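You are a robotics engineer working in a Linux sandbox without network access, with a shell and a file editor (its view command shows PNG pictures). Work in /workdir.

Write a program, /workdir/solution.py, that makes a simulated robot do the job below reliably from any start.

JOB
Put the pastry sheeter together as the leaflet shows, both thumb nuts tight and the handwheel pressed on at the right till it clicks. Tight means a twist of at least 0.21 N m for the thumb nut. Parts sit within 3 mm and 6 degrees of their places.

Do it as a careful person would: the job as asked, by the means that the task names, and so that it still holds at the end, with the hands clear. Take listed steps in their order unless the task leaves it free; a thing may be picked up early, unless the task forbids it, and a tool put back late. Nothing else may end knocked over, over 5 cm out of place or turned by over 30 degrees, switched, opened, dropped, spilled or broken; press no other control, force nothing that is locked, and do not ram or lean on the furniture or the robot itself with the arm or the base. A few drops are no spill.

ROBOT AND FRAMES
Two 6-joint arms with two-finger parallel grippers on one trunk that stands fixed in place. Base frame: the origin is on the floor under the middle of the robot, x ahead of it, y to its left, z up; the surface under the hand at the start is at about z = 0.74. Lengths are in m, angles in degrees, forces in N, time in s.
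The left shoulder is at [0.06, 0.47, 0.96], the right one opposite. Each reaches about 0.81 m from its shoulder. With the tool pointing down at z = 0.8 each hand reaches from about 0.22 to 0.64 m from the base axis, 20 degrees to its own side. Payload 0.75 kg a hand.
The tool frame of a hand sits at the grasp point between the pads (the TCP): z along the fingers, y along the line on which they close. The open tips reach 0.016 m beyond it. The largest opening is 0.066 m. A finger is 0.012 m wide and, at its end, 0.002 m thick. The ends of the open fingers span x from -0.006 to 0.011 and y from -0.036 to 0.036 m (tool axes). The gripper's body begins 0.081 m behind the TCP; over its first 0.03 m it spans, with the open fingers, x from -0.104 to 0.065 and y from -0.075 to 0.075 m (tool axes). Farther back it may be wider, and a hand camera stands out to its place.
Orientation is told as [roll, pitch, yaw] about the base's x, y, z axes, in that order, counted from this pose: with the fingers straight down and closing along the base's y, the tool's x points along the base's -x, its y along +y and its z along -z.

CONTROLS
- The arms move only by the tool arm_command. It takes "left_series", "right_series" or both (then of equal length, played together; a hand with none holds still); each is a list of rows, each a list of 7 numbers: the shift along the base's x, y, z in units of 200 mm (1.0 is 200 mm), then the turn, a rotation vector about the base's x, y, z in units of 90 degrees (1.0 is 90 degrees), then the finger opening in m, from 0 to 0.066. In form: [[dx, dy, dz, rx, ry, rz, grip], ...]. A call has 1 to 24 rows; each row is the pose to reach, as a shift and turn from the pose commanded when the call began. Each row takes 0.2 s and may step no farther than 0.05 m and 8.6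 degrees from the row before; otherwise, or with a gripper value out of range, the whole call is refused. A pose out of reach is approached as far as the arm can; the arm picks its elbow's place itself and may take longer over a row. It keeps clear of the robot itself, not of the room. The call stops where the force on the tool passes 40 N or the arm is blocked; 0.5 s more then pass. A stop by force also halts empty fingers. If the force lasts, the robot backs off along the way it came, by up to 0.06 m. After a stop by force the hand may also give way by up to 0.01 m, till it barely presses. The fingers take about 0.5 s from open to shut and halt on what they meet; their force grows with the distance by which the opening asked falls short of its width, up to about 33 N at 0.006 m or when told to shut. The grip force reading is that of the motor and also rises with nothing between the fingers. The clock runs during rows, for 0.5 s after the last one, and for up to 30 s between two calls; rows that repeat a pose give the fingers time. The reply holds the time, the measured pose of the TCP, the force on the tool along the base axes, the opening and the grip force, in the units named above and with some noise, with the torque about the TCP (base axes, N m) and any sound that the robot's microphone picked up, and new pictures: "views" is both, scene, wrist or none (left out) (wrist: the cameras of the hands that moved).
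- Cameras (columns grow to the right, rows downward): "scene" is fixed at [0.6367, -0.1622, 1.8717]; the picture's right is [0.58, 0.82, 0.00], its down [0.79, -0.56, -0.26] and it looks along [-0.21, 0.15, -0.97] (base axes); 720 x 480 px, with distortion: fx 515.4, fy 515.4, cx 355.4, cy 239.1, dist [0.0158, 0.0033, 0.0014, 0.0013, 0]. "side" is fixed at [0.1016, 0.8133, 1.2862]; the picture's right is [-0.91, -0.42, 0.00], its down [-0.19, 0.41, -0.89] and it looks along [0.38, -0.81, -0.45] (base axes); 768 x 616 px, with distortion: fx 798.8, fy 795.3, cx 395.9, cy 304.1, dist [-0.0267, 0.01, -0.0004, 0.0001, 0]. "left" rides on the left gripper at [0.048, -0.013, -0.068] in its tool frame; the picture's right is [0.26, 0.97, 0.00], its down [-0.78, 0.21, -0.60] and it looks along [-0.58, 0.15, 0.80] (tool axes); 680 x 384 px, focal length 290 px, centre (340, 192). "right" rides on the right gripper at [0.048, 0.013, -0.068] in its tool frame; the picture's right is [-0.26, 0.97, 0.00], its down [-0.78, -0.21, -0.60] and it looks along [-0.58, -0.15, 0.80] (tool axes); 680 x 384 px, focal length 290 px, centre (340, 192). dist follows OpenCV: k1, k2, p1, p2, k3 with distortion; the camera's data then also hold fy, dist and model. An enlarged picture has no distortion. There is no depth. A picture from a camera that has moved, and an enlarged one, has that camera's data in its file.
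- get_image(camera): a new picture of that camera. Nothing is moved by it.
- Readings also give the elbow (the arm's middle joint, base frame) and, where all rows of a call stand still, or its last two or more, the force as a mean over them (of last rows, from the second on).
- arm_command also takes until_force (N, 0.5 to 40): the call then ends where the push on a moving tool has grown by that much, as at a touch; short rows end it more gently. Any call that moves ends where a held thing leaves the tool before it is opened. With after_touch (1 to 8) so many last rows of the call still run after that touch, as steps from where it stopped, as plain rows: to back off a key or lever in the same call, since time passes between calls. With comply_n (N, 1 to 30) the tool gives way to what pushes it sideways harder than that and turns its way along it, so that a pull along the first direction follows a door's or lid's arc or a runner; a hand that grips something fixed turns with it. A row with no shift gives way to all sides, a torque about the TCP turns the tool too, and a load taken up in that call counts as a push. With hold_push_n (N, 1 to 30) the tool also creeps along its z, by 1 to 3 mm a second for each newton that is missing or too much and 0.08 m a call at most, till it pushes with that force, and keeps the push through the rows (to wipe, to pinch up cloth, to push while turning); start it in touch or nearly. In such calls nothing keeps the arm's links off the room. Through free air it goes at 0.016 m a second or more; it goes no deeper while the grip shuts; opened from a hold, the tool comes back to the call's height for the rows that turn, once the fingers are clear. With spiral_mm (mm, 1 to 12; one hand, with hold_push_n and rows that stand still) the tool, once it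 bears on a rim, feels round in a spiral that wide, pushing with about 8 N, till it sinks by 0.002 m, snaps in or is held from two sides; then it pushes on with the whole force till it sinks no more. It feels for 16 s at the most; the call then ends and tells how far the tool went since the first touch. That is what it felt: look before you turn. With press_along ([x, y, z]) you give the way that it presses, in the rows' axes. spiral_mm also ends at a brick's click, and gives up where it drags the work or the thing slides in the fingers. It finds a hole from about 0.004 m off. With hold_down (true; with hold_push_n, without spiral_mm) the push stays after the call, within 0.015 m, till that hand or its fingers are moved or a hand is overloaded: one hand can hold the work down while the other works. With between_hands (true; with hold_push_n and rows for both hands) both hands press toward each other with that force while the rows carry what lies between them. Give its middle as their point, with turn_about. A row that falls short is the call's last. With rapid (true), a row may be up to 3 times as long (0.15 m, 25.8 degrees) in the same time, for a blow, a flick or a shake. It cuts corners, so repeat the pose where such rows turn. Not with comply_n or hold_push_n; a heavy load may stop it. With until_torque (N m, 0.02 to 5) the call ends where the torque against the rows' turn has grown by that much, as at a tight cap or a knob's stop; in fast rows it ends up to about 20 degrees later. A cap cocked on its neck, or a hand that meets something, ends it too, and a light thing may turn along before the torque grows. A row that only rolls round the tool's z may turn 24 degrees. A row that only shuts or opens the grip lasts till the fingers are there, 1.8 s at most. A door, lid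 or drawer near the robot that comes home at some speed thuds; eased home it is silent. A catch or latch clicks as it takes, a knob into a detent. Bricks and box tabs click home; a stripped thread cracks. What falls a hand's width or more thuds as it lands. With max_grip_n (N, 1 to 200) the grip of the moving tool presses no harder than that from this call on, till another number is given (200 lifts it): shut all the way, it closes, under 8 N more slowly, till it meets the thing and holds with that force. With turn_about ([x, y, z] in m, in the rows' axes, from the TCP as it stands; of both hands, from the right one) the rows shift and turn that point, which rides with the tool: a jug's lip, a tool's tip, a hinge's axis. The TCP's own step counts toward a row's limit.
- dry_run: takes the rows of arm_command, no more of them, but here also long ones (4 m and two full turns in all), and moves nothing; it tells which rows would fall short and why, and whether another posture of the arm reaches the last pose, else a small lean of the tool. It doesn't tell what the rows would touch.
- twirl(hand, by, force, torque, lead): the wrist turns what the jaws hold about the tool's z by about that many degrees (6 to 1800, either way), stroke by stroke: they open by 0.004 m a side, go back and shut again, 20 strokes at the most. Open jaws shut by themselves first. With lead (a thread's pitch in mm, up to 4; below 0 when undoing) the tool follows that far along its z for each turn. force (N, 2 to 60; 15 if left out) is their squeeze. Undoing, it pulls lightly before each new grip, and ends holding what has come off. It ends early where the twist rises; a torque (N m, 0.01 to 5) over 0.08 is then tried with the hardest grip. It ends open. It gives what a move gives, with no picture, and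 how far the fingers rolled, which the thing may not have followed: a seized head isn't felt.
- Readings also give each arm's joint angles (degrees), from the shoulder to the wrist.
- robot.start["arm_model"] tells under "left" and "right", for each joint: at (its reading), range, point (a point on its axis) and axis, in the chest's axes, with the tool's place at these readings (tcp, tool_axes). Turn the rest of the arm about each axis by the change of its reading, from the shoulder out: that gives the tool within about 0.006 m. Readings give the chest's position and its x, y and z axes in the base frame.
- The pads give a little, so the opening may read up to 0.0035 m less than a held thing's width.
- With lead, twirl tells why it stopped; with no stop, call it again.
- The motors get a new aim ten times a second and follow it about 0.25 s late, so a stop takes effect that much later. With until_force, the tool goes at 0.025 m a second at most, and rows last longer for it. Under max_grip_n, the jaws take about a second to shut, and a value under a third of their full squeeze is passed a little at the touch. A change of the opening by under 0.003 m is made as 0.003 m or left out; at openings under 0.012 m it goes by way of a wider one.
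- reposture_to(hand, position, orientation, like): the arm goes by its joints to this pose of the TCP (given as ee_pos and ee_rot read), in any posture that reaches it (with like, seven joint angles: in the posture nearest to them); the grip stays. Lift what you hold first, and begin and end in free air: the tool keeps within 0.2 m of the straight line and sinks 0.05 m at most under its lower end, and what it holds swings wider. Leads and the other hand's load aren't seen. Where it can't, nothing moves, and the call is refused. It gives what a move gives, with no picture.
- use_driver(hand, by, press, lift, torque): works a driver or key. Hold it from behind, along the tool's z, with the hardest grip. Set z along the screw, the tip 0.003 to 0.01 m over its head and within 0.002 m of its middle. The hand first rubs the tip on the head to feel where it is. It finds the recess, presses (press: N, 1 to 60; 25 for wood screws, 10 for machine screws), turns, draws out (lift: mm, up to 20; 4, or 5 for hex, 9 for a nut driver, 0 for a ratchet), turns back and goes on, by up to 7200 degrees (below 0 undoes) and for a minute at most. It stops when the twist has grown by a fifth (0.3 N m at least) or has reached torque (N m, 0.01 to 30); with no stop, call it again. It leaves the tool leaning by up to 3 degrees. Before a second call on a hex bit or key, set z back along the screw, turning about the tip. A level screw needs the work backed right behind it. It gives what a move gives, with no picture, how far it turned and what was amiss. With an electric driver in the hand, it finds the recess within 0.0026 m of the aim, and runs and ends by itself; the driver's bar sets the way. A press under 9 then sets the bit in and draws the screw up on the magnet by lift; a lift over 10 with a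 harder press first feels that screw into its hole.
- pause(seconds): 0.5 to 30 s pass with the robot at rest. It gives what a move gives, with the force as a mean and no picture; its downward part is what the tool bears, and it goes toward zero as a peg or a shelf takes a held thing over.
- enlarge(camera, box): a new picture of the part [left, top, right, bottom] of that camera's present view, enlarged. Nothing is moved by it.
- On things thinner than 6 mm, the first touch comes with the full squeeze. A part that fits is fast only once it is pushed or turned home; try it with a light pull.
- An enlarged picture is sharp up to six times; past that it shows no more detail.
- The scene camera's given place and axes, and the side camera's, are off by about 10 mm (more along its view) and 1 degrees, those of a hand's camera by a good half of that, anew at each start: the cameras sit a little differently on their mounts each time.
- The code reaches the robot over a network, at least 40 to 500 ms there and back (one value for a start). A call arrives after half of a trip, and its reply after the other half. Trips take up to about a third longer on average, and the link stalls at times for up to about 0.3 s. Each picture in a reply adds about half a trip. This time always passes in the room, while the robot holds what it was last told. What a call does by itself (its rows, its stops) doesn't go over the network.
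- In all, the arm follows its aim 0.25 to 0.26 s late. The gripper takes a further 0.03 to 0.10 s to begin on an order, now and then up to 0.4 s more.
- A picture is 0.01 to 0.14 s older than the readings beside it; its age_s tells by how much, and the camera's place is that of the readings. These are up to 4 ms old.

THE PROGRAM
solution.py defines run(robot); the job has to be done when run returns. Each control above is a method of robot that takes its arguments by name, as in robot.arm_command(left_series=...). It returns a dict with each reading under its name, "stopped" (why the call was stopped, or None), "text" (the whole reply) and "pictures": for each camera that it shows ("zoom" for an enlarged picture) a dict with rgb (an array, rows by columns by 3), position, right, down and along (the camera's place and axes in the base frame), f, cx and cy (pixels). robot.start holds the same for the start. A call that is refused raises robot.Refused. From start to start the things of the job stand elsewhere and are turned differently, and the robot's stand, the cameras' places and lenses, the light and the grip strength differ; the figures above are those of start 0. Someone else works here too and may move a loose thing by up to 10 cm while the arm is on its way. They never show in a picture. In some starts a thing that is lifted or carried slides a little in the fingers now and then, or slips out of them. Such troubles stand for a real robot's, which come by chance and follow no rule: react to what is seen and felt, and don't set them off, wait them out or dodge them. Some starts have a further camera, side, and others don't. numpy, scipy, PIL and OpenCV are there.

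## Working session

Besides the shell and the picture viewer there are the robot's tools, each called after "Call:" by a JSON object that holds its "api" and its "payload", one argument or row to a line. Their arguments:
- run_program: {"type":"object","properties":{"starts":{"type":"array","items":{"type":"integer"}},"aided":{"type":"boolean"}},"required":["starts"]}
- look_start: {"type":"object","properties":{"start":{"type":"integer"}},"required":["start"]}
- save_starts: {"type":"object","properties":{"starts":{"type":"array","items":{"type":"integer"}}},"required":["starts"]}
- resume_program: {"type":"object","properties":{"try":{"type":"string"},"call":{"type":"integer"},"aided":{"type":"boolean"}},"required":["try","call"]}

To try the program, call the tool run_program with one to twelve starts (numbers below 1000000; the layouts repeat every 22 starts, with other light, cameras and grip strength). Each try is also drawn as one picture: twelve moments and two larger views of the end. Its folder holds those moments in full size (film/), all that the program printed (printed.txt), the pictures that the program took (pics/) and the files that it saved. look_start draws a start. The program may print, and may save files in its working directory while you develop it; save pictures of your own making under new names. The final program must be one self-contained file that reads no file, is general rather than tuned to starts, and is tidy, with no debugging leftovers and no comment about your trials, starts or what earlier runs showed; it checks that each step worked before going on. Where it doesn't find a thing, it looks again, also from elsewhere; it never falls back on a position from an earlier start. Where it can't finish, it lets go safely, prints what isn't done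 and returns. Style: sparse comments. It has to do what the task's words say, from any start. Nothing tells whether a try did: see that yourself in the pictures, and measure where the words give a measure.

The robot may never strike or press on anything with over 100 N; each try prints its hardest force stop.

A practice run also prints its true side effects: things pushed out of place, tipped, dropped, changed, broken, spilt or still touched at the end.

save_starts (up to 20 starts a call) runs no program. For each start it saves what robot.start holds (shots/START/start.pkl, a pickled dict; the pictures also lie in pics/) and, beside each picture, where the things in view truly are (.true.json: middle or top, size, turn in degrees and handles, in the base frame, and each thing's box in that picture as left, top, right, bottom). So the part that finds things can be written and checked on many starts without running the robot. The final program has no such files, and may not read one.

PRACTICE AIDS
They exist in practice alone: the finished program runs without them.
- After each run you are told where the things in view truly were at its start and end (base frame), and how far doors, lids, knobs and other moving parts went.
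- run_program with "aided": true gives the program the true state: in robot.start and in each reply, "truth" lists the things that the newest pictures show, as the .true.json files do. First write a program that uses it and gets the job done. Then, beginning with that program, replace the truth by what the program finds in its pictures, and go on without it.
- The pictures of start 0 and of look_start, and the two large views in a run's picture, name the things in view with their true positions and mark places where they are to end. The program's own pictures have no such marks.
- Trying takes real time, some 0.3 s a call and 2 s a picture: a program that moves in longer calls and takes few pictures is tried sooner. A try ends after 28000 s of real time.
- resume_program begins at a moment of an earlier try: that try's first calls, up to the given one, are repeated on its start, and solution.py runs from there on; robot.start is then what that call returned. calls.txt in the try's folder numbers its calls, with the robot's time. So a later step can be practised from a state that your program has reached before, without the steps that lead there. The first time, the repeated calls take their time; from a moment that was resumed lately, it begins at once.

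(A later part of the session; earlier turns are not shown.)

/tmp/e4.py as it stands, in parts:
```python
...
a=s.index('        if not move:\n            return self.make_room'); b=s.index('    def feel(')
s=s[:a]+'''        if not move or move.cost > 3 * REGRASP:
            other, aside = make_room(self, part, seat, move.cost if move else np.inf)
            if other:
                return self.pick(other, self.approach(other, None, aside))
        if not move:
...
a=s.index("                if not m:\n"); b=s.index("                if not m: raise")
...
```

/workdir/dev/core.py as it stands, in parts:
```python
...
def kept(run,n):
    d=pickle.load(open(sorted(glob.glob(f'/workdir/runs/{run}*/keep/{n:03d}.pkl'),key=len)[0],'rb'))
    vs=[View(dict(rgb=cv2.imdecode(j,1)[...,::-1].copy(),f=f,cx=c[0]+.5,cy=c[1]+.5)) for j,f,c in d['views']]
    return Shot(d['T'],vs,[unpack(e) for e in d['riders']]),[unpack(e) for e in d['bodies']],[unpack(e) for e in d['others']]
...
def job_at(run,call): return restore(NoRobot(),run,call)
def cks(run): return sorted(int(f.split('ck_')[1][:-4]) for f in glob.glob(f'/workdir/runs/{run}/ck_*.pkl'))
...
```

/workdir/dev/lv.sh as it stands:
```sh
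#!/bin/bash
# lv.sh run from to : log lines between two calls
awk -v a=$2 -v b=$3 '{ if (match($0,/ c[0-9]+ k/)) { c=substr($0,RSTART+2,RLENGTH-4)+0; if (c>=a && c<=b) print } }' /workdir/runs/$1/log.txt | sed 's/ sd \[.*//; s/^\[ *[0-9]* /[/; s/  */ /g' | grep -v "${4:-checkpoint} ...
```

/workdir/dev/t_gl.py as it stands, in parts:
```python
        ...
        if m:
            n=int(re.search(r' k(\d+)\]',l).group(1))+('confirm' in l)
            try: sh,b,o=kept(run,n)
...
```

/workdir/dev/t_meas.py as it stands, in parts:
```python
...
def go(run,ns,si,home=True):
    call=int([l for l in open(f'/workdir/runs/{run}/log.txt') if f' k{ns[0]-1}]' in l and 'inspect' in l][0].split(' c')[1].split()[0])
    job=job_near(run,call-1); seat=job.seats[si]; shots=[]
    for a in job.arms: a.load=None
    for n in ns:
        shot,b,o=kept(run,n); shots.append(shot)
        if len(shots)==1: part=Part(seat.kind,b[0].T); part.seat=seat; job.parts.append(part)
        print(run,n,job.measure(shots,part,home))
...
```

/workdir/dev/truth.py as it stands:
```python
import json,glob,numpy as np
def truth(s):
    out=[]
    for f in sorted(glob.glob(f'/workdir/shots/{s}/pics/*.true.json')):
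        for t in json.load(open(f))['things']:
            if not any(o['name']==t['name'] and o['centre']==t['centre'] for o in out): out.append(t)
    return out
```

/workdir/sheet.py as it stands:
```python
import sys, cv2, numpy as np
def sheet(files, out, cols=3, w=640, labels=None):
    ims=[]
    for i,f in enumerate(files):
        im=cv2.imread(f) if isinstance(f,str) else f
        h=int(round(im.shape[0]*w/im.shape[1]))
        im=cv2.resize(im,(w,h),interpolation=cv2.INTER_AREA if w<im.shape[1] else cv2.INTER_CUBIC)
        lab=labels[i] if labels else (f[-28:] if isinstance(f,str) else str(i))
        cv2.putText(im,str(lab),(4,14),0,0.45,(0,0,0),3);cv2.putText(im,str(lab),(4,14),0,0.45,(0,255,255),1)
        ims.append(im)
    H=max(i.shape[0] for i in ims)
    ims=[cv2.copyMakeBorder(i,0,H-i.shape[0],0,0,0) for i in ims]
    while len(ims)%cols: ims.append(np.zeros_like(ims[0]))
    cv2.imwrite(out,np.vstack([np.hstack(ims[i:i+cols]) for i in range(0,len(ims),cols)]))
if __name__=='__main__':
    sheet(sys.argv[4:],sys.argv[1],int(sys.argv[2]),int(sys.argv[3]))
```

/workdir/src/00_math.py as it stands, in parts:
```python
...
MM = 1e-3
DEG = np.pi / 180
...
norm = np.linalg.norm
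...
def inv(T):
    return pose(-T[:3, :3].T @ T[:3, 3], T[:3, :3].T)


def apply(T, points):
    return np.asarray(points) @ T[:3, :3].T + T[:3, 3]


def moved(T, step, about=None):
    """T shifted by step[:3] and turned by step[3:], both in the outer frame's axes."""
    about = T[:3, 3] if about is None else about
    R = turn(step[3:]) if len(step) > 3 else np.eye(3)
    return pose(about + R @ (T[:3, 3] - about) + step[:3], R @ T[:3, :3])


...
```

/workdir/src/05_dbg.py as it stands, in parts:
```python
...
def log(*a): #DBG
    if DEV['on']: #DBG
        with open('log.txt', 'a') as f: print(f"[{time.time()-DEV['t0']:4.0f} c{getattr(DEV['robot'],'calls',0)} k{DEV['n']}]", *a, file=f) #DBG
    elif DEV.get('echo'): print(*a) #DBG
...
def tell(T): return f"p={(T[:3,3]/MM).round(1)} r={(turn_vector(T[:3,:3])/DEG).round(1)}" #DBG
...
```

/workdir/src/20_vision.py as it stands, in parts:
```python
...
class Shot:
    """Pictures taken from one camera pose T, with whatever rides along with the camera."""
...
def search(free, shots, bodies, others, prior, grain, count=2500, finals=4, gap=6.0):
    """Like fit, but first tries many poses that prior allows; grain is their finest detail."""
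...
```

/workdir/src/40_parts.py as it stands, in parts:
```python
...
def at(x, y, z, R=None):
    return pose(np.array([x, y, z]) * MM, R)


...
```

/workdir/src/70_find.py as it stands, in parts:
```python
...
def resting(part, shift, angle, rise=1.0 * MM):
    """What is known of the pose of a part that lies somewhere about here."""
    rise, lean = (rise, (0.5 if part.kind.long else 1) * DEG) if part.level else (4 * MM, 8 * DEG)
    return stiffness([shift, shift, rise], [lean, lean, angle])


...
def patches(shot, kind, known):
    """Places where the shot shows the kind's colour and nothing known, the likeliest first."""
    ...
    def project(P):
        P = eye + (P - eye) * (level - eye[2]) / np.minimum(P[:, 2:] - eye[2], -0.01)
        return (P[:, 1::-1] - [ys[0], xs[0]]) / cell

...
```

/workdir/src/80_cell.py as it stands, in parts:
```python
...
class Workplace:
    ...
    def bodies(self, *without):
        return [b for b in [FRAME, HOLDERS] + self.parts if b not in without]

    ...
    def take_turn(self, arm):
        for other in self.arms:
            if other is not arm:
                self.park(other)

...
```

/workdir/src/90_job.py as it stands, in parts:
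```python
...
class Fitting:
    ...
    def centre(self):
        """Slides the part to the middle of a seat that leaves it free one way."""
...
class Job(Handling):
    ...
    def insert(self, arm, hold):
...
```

View /workdir/v/a.png

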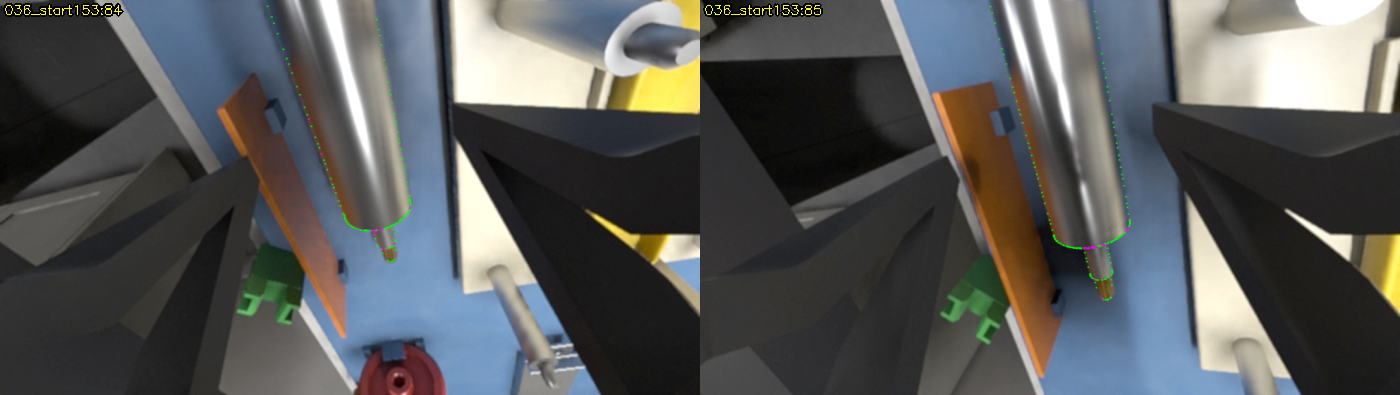

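```bash
cd /workdir && python3 - <<'E'
import sys; sys.path.insert(0,'/workdir/dev'); from ed import sub
sub('88', '''        # The height of a part that lies level is better known than the hand's.
        sunk = (place - part.centre) * Z
        if level and part.level and norm(sunk) < 5 * MM:
            part.T, arm.fix = moved(part.T, sunk), moved(arm.fix, sunk)
''', '''        # The height of a part that lies level is better known than the hand's, or than one picture tells.
        sunk = (place - part.centre) * Z
        if level and part.level and norm(sunk) < 10 * MM:
            lift = np.clip(sunk, -3.5 * MM, 3.5 * MM)
            if norm(sunk - lift):
                part.T = moved(part.T, sunk - lift)
                search(part, [shot], [part], others, resting(part, 3 * MM, 1 * DEG, 0.02 * MM), 0.8 * MM, 800, 2, 4)
                log('   raised', tell(part.T)) #DBG
            part.T, arm.fix = moved(part.T, lift), moved(arm.fix, lift)
''')
sub('88', '''        for _ in range(4):
            if not move:
                break
            self.take_turn(move.arm)''', '''        for attempt in range(4):
            if not move:
                break
            self.take_turn(move.arm)''')
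sub('88', '''            if angle < 12 * DEG and shift < 8 * MM:
''', '''            if angle < 12 * DEG and shift < (8 + 3 * attempt) * MM:
''')
sub('88', "if cramped < 3 or shift < 2 * MM and np.isfinite(cramped):", "if cramped < 3 or (shift < 2 * MM or attempt > 1) and np.isfinite(cramped):")
E
dev/lv.sh 036_start140 385 425 'checkpoint\|above\|sheeter' 170; dev/lv.sh 036_start140 1 385 'XX' 150 | grep 'top block'; dev/lv.sh 036_start140 165 215 'checkpoint\|above\|sheeter' 170
```

```text
[c385 k132] peck [-0.12 0.28 62.07 -0.17 -0.12 0.08]
[c386 k132] down 0 [ 0.11 0.08 1.51 0.03 -0.07 -0.07]
[c391 k132] sight right wrong 0.5 score 0.75 n 1230 [-0.25 -0.21 0.25 0.01 0.05 -0.1 ]
[c391 k133] inspect right gap block 0.84 n 486 [-0.46 -0.09 -0.91 -0.17 0.57 0.4 ]
[c391 k134] == wooden roller
[c392 k135] plan wooden roller: left g19 w37 cost 3.8 via 0 [0.7, 3.1] tilt [33, 41] open 50 rel 1 
[c396 k135] recheck wooden roller 0.84 0.84 n 306 p=[ 88.8 290.2 21.3] r=[-0.4 0. -0.1] by [-0.09 0.52 -1.84]
[c398 k136] at grasp [-0.67 0.41 0.67 0.17 0.1 -0.08]
[c399 k136] shut 37.4 of 37.0 force 30.2 [ 0.54 0.27 0.87 0.13 -0.16 -0.04]
[c401 k136] feel 0.91 n 138 slip 1 [-0.53 0.13 0.76 0.11 0.16 -0.16] sway [0. 0. 0. 0. 0. 0.]
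[c401 k137] == wooden roller
[c402 k138] plan wooden roller: left g100 w37 cost 3.0 via 0 [3.0] tilt [41] open 50 rel 1 
[c405 k138] sight left wrong 0.5 score 0.69 n 467 [-0.16 -0.12 0.34 -0.01 0.08 0.04]
[c406 k139] feel 0.79 n 225 slip 8 [ 0.61 -0.01 0.18 -0.1 -0. 0.17] sway [ 0.03 -0.16 -0.03 0.02 -0. 0.01]
[c408 k141] peck [ 0.24 0.3 13.29 -0.01 -0.13 0.16]
[c410 k141] feel 0.76 n 216 slip 1 [ 0.06 -0.01 -0.01 -0.03 0.04 0.05] sway [ 0.33 -0.02 0.12 0.01 -0. 0.04]
[c411 k143] down 0 [ 0.33 0.19 -0.45 -0.08 -0.11 0.16]
[c415 k143] sight left wrong 0.5 score 0.70 n 1262 [ 0.19 -0.25 0.81 0.01 0.05 0.01]
[c415 k144] inspect wooden roller 0.70 n 288 [-0.33 1.29 0.5 -0.49 -0. -0.12]
[c418 k145] sight left wrong 0.6 score 0.76 n 1463 [ 0.35 -0.22 0.96 0.08 -0.12 -0.06]
[c418 k146] inspect wooden roller 0.80 n 644 [ 0.05 1.24 -0.22 0. 0. 0.01]
[c418 k147] == left top block
[c422 k148] recheck top block 0.38 0.28 n 119 p=[-84. 269.3 43.9] r=[-55.7 49.6 -84.2] by [-0.53 0.25 0.53]
[c422 k148] lying 0.00 rank 0.00 vs 0.55 None
[c422 k148] tumbled 0.41 rank 0.83 vs 0.55 p=[-79.8 265.1 46.1] r=[-96. -14.7 -16.4]
[c422 k149] TROUBLE the top block is no longer where it was
[c422 k149] == left top block
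[c66 k26] examine scene lying [-60. 140. 8.] [('top block', 0.76)] p=[-64.1 138.8 0.2] r=[ -0.1 0.7 114.6]
[c67 k27] examine scene lying [-198. 678. 8.] [('top block', 0.18)] p=[-194.4 700.2 -4.5] r=[-48.6 -95.3 93.2]
[c68 k28] examine scene lying [-174. -680. 8.] [('top block', 0.15)] p=[-158.8 -698. -4.7] r=[-84.6 -36.7 36.5]
[c69 k29] examine scene lying [-150. -678. 8.] [('top block', 0.14)] p=[-157.5 -677.4 -4.4] r=[ -32.4 -107.9 108.9]
[c70 k30] examine scene lying [-180. -430. 8.] [('top block', 0.1)] p=[-166.3 -423.7 -0. ] r=[-0.7 -0.8 53.1]
[c75 k35] examine scene tumbled [-198. 678. 8.] [('top block', 0.32)] p=[-218.9 685.4 -3.1] r=[-68.8 48. -34.4]
[c76 k36] examine scene tumbled [-79. 265. 42.] [('top block', 0.54)] p=[-83.8 269.1 44.2] r=[-58.6 52.3 -82.7]
[c165 k65] sight left wrong 0.8 score 0.78 n 839 [-1.17 -0.32 -0.64 0.03 -0.27 0.2 ]
[c165 k66] inspect left lower bearing 0.75 n 271 [-0.72 0.64 0.32 0.74 -0.15 0.9 ]
[c165 k67] == right lower bearing
[c166 k68] plan right lower bearing: right g212 w34 cost 10.9 via 1 [0.6, 0.2, 0.6, 1.8] tilt [30, 30] open 47 rel 0 p=[ -80. -285. 0.] r=[ -0. -0. -90.]
[c172 k68] recheck lower bearing 0.69 0.69 n 400 p=[-182.5 120.8 -0.8] r=[-0. 0.3 0.5] by [-0.6 2.39 -0.76]
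[c172 k68] lying 0.69 rank 1.70 vs 1.71 p=[-182.5 120.8 -0.7] r=[-0. 0.3 0.5]
[c174 k69] adrift [-0.05 -0.77 -0.65 0.24 0. 0.58]
[c176 k69] adrift [ 0.18 -0.36 -0.95 0.78 -0.46 0.45]
[c178 k69] at grasp [ 1.23 3.76 7.59 0.88 -0.2 -0.48]
[c178 k69] shut 47.0 of 33.9 force 1.0 [ 1.23 3.76 7.59 0.88 -0.2 -0.48]
[c180 k69] ! arm_command None ['heard: thud']
[c180 k69] TROUBLE the fingers missed the lower bearing
[c180 k69] == right lower bearing
[c181 k70] plan right lower bearing: left g71 w21 cost 11.0 via 1 [0.2, 0.2, 1.1, 2.3] tilt [15, 15] open 34 rel 0 p=[-125. 40. 0.] r=[ -0. -0. -90.]
[c188 k70] recheck lower bearing 0.00 0.00 n 484 p=[-182.4 120. 0. ] r=[-0. 0.3 0.8] by [ 0.17 -0.76 0.01]
[c188 k70] lying 0.00 rank 0.00 vs 0.00 None
[c188 k70] tumbled 0.26 rank 0.58 vs 0.00 p=[-196.1 116.7 11.4] r=[-75.4 -17.3 -13.4]
[c188 k71] TROUBLE the lower bearing is no longer where it was
[c188 k71] == right lower bearing
[c193 k72] overview 0.80
[c194 k74] examine scene lying [-166. 218. 8.] [('lower bearing', 0.78)] p=[-165.2 217.2 -0.1] r=[ 0.3 0. 168.6]
[c194 k74] plan right lower bearing: left g24 w21 cost 11.0 via 1 [0.2, 0.3, 1.1, 2.3] tilt [0, 0] open 34 rel 0 p=[-125. 40. 0.] r=[ -0. -0. -90.]
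[c197 k74] recheck lower bearing 0.71 0.71 n 510 p=[-165. 217.1 -1.2] r=[ 0.5 -0.8 168.7] by [ 0.16 -0.16 -1.05]
[c197 k74] lying 0.71 rank 1.81 vs 1.81 p=[-165.1 217.1 -1.1] r=[ 0.5 -0.8 168.8]
[c199 k75] at grasp [-0.35 0.61 0.21 -0.01 0.16 0.24]
[c200 k75] shut 20.4 of 20.7 force 29.6 [-0.06 0.94 -0.6 0.15 -0.08 0.24]
[c203 k75] feel 0.78 n 887 slip 1 [ 0.16 -0.09 -0.12 0.63 -0.03 -0.16] sway [0. 0. 0. 0. 0. 0.]
[c203 k76] == right lower bearing
[c204 k77] plan right lower bearing: left g240 w21 cost 10.8 via 1 [0.3, 1.1, 2.3] tilt [1] open 34 rel 0 p=[-125. 40. 0.] r=[ -0. -0. -90.]
[c208 k77] feel 0.76 n 888 slip 1 [ 0.1 -0. -0.14 -0.01 -0. -0.08] sway [0. 0. 0. 0. 0. 0.]
[c210 k78] set down [-0.13 -0.13 -0.77 -0.11 -0.1 -0. ]
[c213 k78] == right lower bearing
[c214 k79] plan right lower bearing: right g69 w21 cost 3.5 via 0 [1.1, 2.3] tilt [30, 30] open 34 rel 9 
```

```bash
cd /workdir && cat src/80_cell.py; dev/lv.sh 036_start140 40 80 'checkpoint\|above\|sheeter' 130 | cut -c1-110
```

```text
# ---------------------------------------------------------------- the workplace

def around(place, extent):
    return place + np.array(list(itertools.product((-extent, extent), (-extent, extent), (-0.015, 0.02))))


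class Workplace:
    """The two arms and what is known of the things on the bench."""

    def __init__(self, robot):
        self.robot, self.kinds, self.parts = robot, make_kinds(), []
        self.seats = make_seats(self.kinds)
        self.scene, self.trunk, self.arms, self.reserved = None, None, [], []
        self.wide, FRAME.T, LEAFLET.T = View(robot.start['pictures']['scene']), pose(), pose()

    def set_up(self):
        for name in ('scene', 'side', 'left', 'right'):
            picture = self.robot.start['pictures'].get(name)
            world = picture and find_mat(Shot(camera_pose(picture), [View(picture)]))
            if world is not None:
                break
        else:
            raise Trouble('the mat is not in sight')
        self.scene = inv(world) @ camera_pose(self.robot.start['pictures']['scene'])
        self.trunk = Body(TRUNK, inv(world), 'trunk')
        self.arms = [Arm(self.robot, side, inv(world)) for side in ('left', 'right')]
        for arm in self.arms:
            arm.synchronise()
        for arm in self.arms:
            self.calibrate(arm)
            self.trunk.T = arm.model.base
            self.park(arm)

    def bodies(self, *without):
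        return [b for b in [FRAME, HOLDERS] + self.parts if b not in without]

    def terrain(self, *without):
        return Terrain(self.bodies(*without) + [MAT, LEAFLET, self.trunk])

    def park(self, arm):
        if not arm.parked:
            arm.travel(arm.PARKED, self.terrain())

    def take_turn(self, arm):
        for other in self.arms:
            if other is not arm:
                self.park(other)

    def viewpoints(self, arm, target, distances, floor, count=1500):
        """Readings at which the hand's camera looks at target past the fingers, well above the level floor."""
        rng = np.random.default_rng(len(arm.model.sightings))
        sight = Rotation.from_euler('zyz', rng.uniform([-180, 0, -180], [180, 58, 180], (count, 3)), True).as_matrix()
        seen_at = np.column_stack([rng.uniform(-0.35, 0.35, count), rng.uniform(-0.38, -0.22, count), np.ones(count)])
        cameras = np.tile(np.eye(4), (count, 1, 1))
        cameras[:, :3, :3] = sight @ DOWN @ Rotation.from_rotvec(np.cross(unit(seen_at), Z)).as_matrix()
        cameras[:, :3, 3] = target + sight[:, :, 2] * rng.uniform(*distances, (count, 1))
        tools = cameras @ inv(arm.model.mount)
        arm.fix = np.eye(4)
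        q, cost = arm.postures(tools)
        terrain, found = self.terrain(), []
        for i in np.argsort(cost)[:min(np.isfinite(cost).sum(), 120)]:
            points = arm.outline(tools[i], WIDE)[::4]
            if points[:, 2].min() > floor and terrain.headroom(points)[-1] > 0.025:
                found.append((q[i], cost[i], cameras[i]))
        return found

    def calibrate(self, arm):
        """Looks at the sheeter's frame from many postures, each time from the least known."""
        landmarks, middle, blind = [FRAME, MAT], 0.07 * Z, []
        corners = np.array(list(itertools.product((-0.1, 0.1), (-0.11, 0.11), (0, 0.15))))
        for _ in range(14):
            known = len(arm.model.sightings)
            if known >= 7:
                return
            views = [v for v in self.viewpoints(arm, middle, (0.24, 0.42), 0.24 if known < 2 else 0.19)
                     if all(norm(v[0] - q) > 0.3 for q in blind + [arm.q])]
            if not views:
                break
            if known < 2:
                q = min(views, key=lambda v: v[1] + norm(v[0] - arm.q))[0]
            else:
                q = max(views, key=lambda v: np.linalg.slogdet(arm.model.doubt(v[0]))[1] - 0.3 * v[1])[0]
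            self.take_turn(arm)
            arm.travel(q, self.terrain())
            if not arm.sight(arm.shoot(*[corners] * (known > 1)), landmarks, [FRAME], fresh=True):
                blind.append(q)
        if len(arm.model.sightings) < 4:
            raise Trouble(f'the {arm.side} hand does not see the sheeter')

    def missing(self, kind):
        return sum(s.kind is kind for s in self.seats) - sum(p.kind is kind for p in self.parts)

    def overview(self):
        """A shot of the whole bench from the fixed camera, with the arms out of the way."""
        self.take_turn(None)
        shot = Shot(self.scene, [View(self.robot.get_image(camera='scene')['pictures']['scene'])])
        locate_scene(shot, self.bodies())
        shot.views += close_up(self.robot, 'scene', shot, apply(FRAME.T, FRAME.shape.vertices))
        located = fit(shot, [shot], [FRAME, MAT], self.bodies(), 3 * MM, stiffness(0.02, 1 * DEG))
        log(f'overview {located.score:.2f}') #DBG
        keep('overview', shot, [FRAME, MAT], self.bodies()) #DBG
        self.scene = shot.T
        return shot

    def witness(self, body):
        """The fixed camera's close view of a body, past the arms."""
        links = [Body(b.shape, inv(self.scene) @ b.T, b.name, b.margin) for arm in self.arms for b in arm.links()]
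        shot = Shot(self.scene, [self.wide], links)
        shot.views = close_up(self.robot, 'scene', shot, apply(body.T, body.shape.vertices))
        return shot

    def follow_sheeter(self):
        """Notes where the sheeter has slid to, if the fixed camera sees that it has."""
        shot, others = self.witness(FRAME), self.bodies()
        still = Fit(shot.T, match([shot], [FRAME], others, 0.6 * MM, 4), None)
        for spread, grain in ((2, 1.2), (30, 4)):
            shot.T = self.scene
            prior = hinged(shot.T, FRAME.T[:3, 3], stiffness(np.r_[spread, spread, 0.1] * MM, np.r_[0.03, 0.03, spread ** 0.6] * DEG))
            located = search(shot, [shot], [FRAME], others, prior, grain * MM, int(500 * grain), 2, 4)
            if located.score > 0.5 or still.count < 300:
                break
        step = offset(self.scene @ inv(shot.T) @ FRAME.T, FRAME.T) * [1, 1, 0, 0, 0, 1]
        slide = moved(FRAME.T, step) @ inv(FRAME.T)
        log(f' sheeter {still.score:.2f} -> {located.score:.2f} n {located.count}', step / UNITS) #DBG
        keep('sheeter', shot, [FRAME], others) #DBG
        if located.count > 200 and located.score > max(0.5, still.score + 0.06) and norm(step[:2]) + 0.1 * abs(step[5]) > 0.8 * MM:
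            for thing in [FRAME, *self.seats, *(p for p in self.parts if p.seat)]:
                thing.T = slide @ thing.T
            for seat in self.seats:
                seat.way, seat.lean = slide[:3, :3] @ seat.way, slide[:3, :3] @ seat.lean

    def closer(self, shot, camera, points):
        return Shot(shot.T, shot.views[:1] + close_up(self.robot, camera, shot, points), shot.riders)

    def examine(self, shot, camera, kinds, place, radius, fits=lying):
        """Takes a closer picture of a place and adds the part there, if there is one."""
        closer = self.closer(shot, camera, around(place, max(kind.shape.radius for kind in kinds) + radius))
        found = [identify(closer, kind, place, radius, self.bodies(), fits=fits) for kind in kinds]
        _, merit, part = max(found, key=lambda f: f[0])
        keep('examine', closer, [part] if part else [], self.bodies()) #DBG
        log(f' examine {camera} {fits.__name__}', (place / MM).round(), [(k.name, round(float(f[1]), 2)) for k, f in zip(kinds, found)], part and tell(part.T)) #DBG
        if merit > 0.5:
            self.parts.append(part)
            if part.kind.fall is not None:
                # The leaflet's place is known only roughly, but it stands behind what has rolled against it.
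                overlap = 3 * MM - LEAFLET.distance(apply(part.T, part.kind.skin)).min()
                LEAFLET.T = pose(min(LEAFLET.T[0, 3] + max(overlap, 0), 0.03) * X)

    def hunt(self, shot, camera, kinds):
        """Adds the missing parts of these kinds that the shot shows."""
        for kind in sorted(kinds, key=lambda k: (k.holder is None, -k.shape.radius)):
            if self.missing(kind) and kind.holder is not None:
                part = Part(kind, kind.holder.copy())
                if self.confirm(self.closer(shot, camera, apply(part.T, part.shape.vertices)), part, 3 * MM) > 0.4:
                    self.parts.append(part)
            tried = []
            while self.missing(kind) and len(tried) < 5:
                places = (p for p, _ in patches(shot, kind, self.bodies())
                          if all(norm(p - t) > kind.shape.radius * 0.6 for t in tried))
                place = next(places, None)
                if place is None:
                    break
                tried.append(place)
                alike = [k for k in self.kinds.values() if self.missing(k) and k.small and k.colour == kind.colour]
                self.examine(shot, camera, alike if kind.small else [kind], place, 0.016 if kind.small else 0.05)

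    def rummage(self, shot, camera, kind, count):
        """Looks for a part that has landed on other things: where it fell, and where its colour shows."""
        terrain = Terrain(self.bodies() + [MAT])
        known = self.bodies() if kind.colour == 'steel' else [p for p in self.parts if p.kind.colour == kind.colour]
        places = [(terrain.first_hit(shot.T[:3, 3], place), 0.016 if kind.small else 0.05)
                  for place, _ in itertools.islice(patches(shot, kind, known), 3 * count)]
        if kind.fall is not None:
            places.sort(key=lambda p: norm(p[0][:2] - kind.fall[:2]) > 0.12)
            places.insert(count - 1, (terrain.first_hit(kind.fall, kind.fall * [1, 1, 0]), 0.035 if kind.small else 0.08))
        for place, radius in places[:count]:
            if self.missing(kind):
                self.examine(shot, camera, [kind], place, radius, tumbled)

    def confirm(self, shot, part, reach):
        """Fits a part that should be about where it was, and returns the merit of that."""
        others = self.bodies(part)
        located = fit(part, [shot], [part], others, reach, resting(part, reach, 4 * DEG), gap=4)
        merit = located.score * tint(shot, part, others)
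        log(f' confirm {part.name} {located.score:.2f} {merit:.2f} n {located.count}', tell(part.T)) #DBG
        keep('confirm', shot, [part], others) #DBG
        return merit


[c41 k10] again 20: 0.65 -> 0.65
[c41 k10] again 7: 0.65 -> 0.65
[c41 k10] again 30: 0.65 -> 0.65
[c41 k10] again 12: 0.65 -> 0.65
[c41 k10] sight right wrong 4.6 score 0.65 n 1566 [ 1.28 -0.2 -1.06 -0.28 0.16 0.05]
[c44 k11] again 20: 0.59 -> 0.59
[c44 k11] again 7: 0.59 -> 0.59
[c44 k11] again 30: 0.59 -> 0.59
[c44 k11] again 12: 0.59 -> 0.59
[c44 k11] sight right wrong 1.3 score 0.59 n 1711 [-0.32 0.13 2.82 -0.09 0.22 -0.18]
[c48 k12] sight right wrong 0.8 score 0.68 n 1430 [-1.21 2.05 -1.66 -0.16 -0.21 -0.14]
[c51 k13] sight right wrong 0.8 score 0.67 n 1169 [-0.5 0.53 1.01 -0.12 0.1 -0.11]
[c55 k14] overview 0.80
[c56 k15] confirm steel roller 0.70 0.70 n 392 p=[ 9.1 289.7 23. ] r=[ 0.1 -0. 0. ]
[c57 k16] confirm bridge plate 0.80 0.80 n 508 p=[-74.6 290.3 7.3] r=[-0.1 -0.1 -0. ]
[c58 k17] confirm wooden roller 0.75 0.75 n 372 p=[ 88.9 289.7 23.1] r=[0. 0. 0.]
[c59 k18] confirm finger guard 0.85 0.85 n 215 p=[-169.6 0.1 21.3] r=[-0. -0.1 -0. ]
[c60 k19] confirm handwheel 0.75 0.75 n 405 p=[-148.2 -189.9 38.1] r=[-0.1 0.8 -0.1]
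[c61 k21] examine scene lying [ 0. -282. 8.] [('dough table', 0.71)] p=[ 0.1 -299.7 -0.7] r=[0.5 0.5 0.1]
[c62 k22] examine scene lying [ 104. -384. 8.] [('dough table', 0.76)] p=[ 119.9 -358.6 -0.4] r=[ -0. -0.6 154
[c63 k23] examine scene lying [ -80. -322. 8.] [('flour pan', 0.83)] p=[ -80.1 -329.5 0.4] r=[-0.3 -0.3 -0.1]
[c64 k24] examine scene lying [-180. 290. 8.] [('gap block', 0.8)] p=[-181.7 286.2 -0.3] r=[ 0. -0.3 117. ]
[c65 k25] examine scene lying [-160. 404. 8.] [('gap block', 0.8)] p=[-163. 398.8 -0. ] r=[-0.1 0.2 25.7]
[c66 k26] examine scene lying [-60. 140. 8.] [('top block', 0.76)] p=[-64.1 138.8 0.2] r=[ -0.1 0.7 114.6]
[c67 k27] examine scene lying [-198. 678. 8.] [('top block', 0.18)] p=[-194.4 700.2 -4.5] r=[-48.6 -95.3 93.2]
[c68 k28] examine scene lying [-174. -680. 8.] [('top block', 0.15)] p=[-158.8 -698. -4.7] r=[-84.6 -36.7 36.5
[c69 k29] examine scene lying [-150. -678. 8.] [('top block', 0.14)] p=[-157.5 -677.4 -4.4] r=[ -32.4 -107.9 1
[c70 k30] examine scene lying [-180. -430. 8.] [('top block', 0.1)] p=[-166.3 -423.7 -0. ] r=[-0.7 -0.8 53.1]
[c71 k31] examine scene lying [-160. -428. 8.] [('lower bearing', 0.25), ('thumb nut', 0.77)] p=[-159.9 -424.9
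[c72 k32] examine scene lying [-174. 178. 8.] [('lower bearing', 0.77), ('thumb nut', 0.37)] p=[-173.9 178. -0
[c73 k33] examine scene lying [-14. 448. 8.] [('lower bearing', 0.68), ('thumb nut', 0.4)] p=[-12.1 441.9 -4.8
[c74 k34] examine scene lying [-156. -302. 8.] [('thumb nut', 0.78)] p=[-160.1 -299.6 -0. ] r=[0.7 0.2 3.3]
[c75 k35] examine scene tumbled [-198. 678. 8.] [('top block', 0.32)] p=[-218.9 685.4 -3.1] r=[-68.8 48. -34.4
[c76 k36] examine scene tumbled [-79. 265. 42.] [('top block', 0.54)] p=[-83.8 269.1 44.2] r=[-58.6 52.3 -82.7
[c76 k36] == flour pan
[c77 k37] plan flour pan: right g178 w3 cost 7.6 via 0 [0.4, 5.4] tilt [30, 33] open 16 rel 2 
[c79 k37] recheck flour pan 0.87 0.87 n 301 p=[ -79.6 -329.8 0.2] r=[-0.1 0.1 0.1] by [ 0.54 -0.3 -0.24]
```

```bash
cd /workdir/dev && cat > t_o.py <<'E'
from core import *
shot,b,o=kept('036_start140',15)
v=shot.views[0]; im=v.rgb[...,::-1].copy()
uv=v.project(apply(inv(shot.T),np.array([-0.208,0.088,0.012]))); print(uv)
u,w=uv.astype(int); c=cv2.resize(im[w-40:w+40,u-50:u+50],None,fx=6,fy=6,interpolation=cv2.INTER_CUBIC)
cv2.imwrite('/workdir/v/a.png',np.hstack([im,c]))
E
python3 t_o.py
```

```text
[327.59 306.94]
```

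View /workdir/v/a.png

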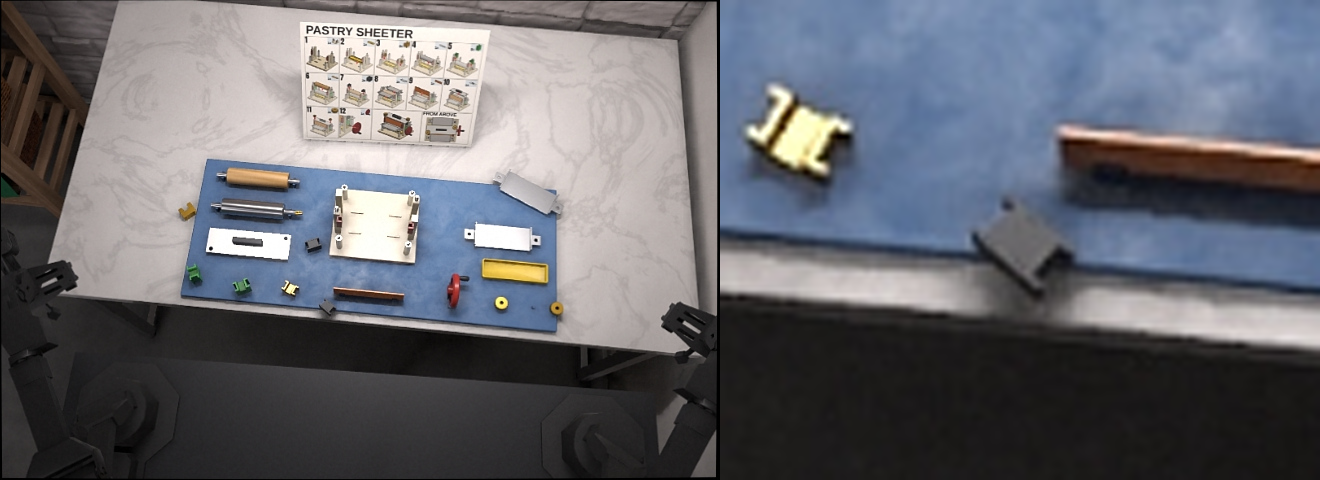

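```bash
cd /workdir/dev && cat > t_pat.py <<'E'
from core import *
import re
rows=[]
for run in sorted(glob.glob('/workdir/runs/03[2-9]_*')+glob.glob('/workdir/runs/04*_*')):
    run=os.path.basename(run)
    try:
        l=[l for l in open(f'/workdir/runs/{run}/log.txt') if 'overview' in l][0]
        n=int(re.search(r' k(\d+)\]',l).group(1))+1; c=cks(run)[0]
        if c>130: continue
        job=job_at(run,c); shot,_,_=kept(run,n)
    except Exception as e: continue
    if run=='036_start140':
        p=[p for p in job.parts if p.name=='top block' and p.centre[2]>0.03][0]; p.T=at(-208,88,0)
    shot=Shot(shot.T,shot.views[:1])
    if hasattr(job,'arm_covers'):
        for a in job.arms: a.q=a.PARKED.copy()
        shot.riders=job.arm_covers()
    for p in job.parts:
        if p.kind.holder is not None: continue
        ps=list(itertools.islice(patches(shot,p.kind,job.bodies(p)),12))
        r=[(k,t) for k,(pl,t) in enumerate(ps) if norm(pl[:2]-p.centre[:2])<(0.016 if p.kind.small else 0.05)]
        k,t=r[0] if r else (99,0)
        other=max([t2 for pl,t2 in ps if norm(pl[:2]-p.centre[:2])>0.1]+[0])
        rows.append((t-other,run,p.name,(p.centre/MM).round(),k,round(t,2),round(other,2)))
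rows.sort(key=lambda r:r[0])
print(len(rows),'rank>0:',sum(r[4]>0 for r in rows),'rank>2:',sum(r[4]>2 for r in rows))
for r in rows[:int(sys.argv[1]) if len(sys.argv)>1 else 14]: print(*r[1:])
E
time python3 t_pat.py; grep -n "def covers" -A6 ../src/20_vision.py
```

```text
603 rank>0: 21 rank>2: 9
035_start146 thumb nut [-80. -77.  52.] 99 0 0.74
032_start76 thumb nut [280. 274.  -0.] 99 0 0.72
035_start144 dough table [ 151. -350.    1.] 99 0 0.58
036_start140 top block [-208.   88.   13.] 3 0.42 0.69
035_start146 lower bearing [-64. 161.  12.] 5 0.48 0.74
035_start147 top block [ 21. 457.  -5.] 5 0.3 0.55
035_start147 top block [-208.  322.   13.] 3 0.31 0.55
033_start91 top block [-83. 471.   2.] 1 0.69 0.76
033_start94 top block [-207.   19.   13.] 1 0.26 0.32
034_start131 top block [-119.  120.   14.] 1 0.4 0.45
036_start143 top block [-109.  153.   13.] 2 0.37 0.41
035_start148 top block [-139.  308.   13.] 1 0.73 0.76
035_start138 top block [-208.   19.   13.] 1 0.3 0.32
036_start143 top block [-60. 150.  13.] 1 0.4 0.41
90:    def covers(self):
91-        return [Body(b.shape, self.T @ b.T, b.name, b.margin) for b in self.riders]
92-
93-    def visible(self, view, body, others, gap=6.0):
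94-        """Points on the body's edges that this view shows, about gap pixels apart."""
95-        eye, back = self.T[:3, 3], inv(self.T)
96-        local = apply(inv(body.T), eye)
real	3m30.057s
user	3m30.382s
sys	0m0.390s
```

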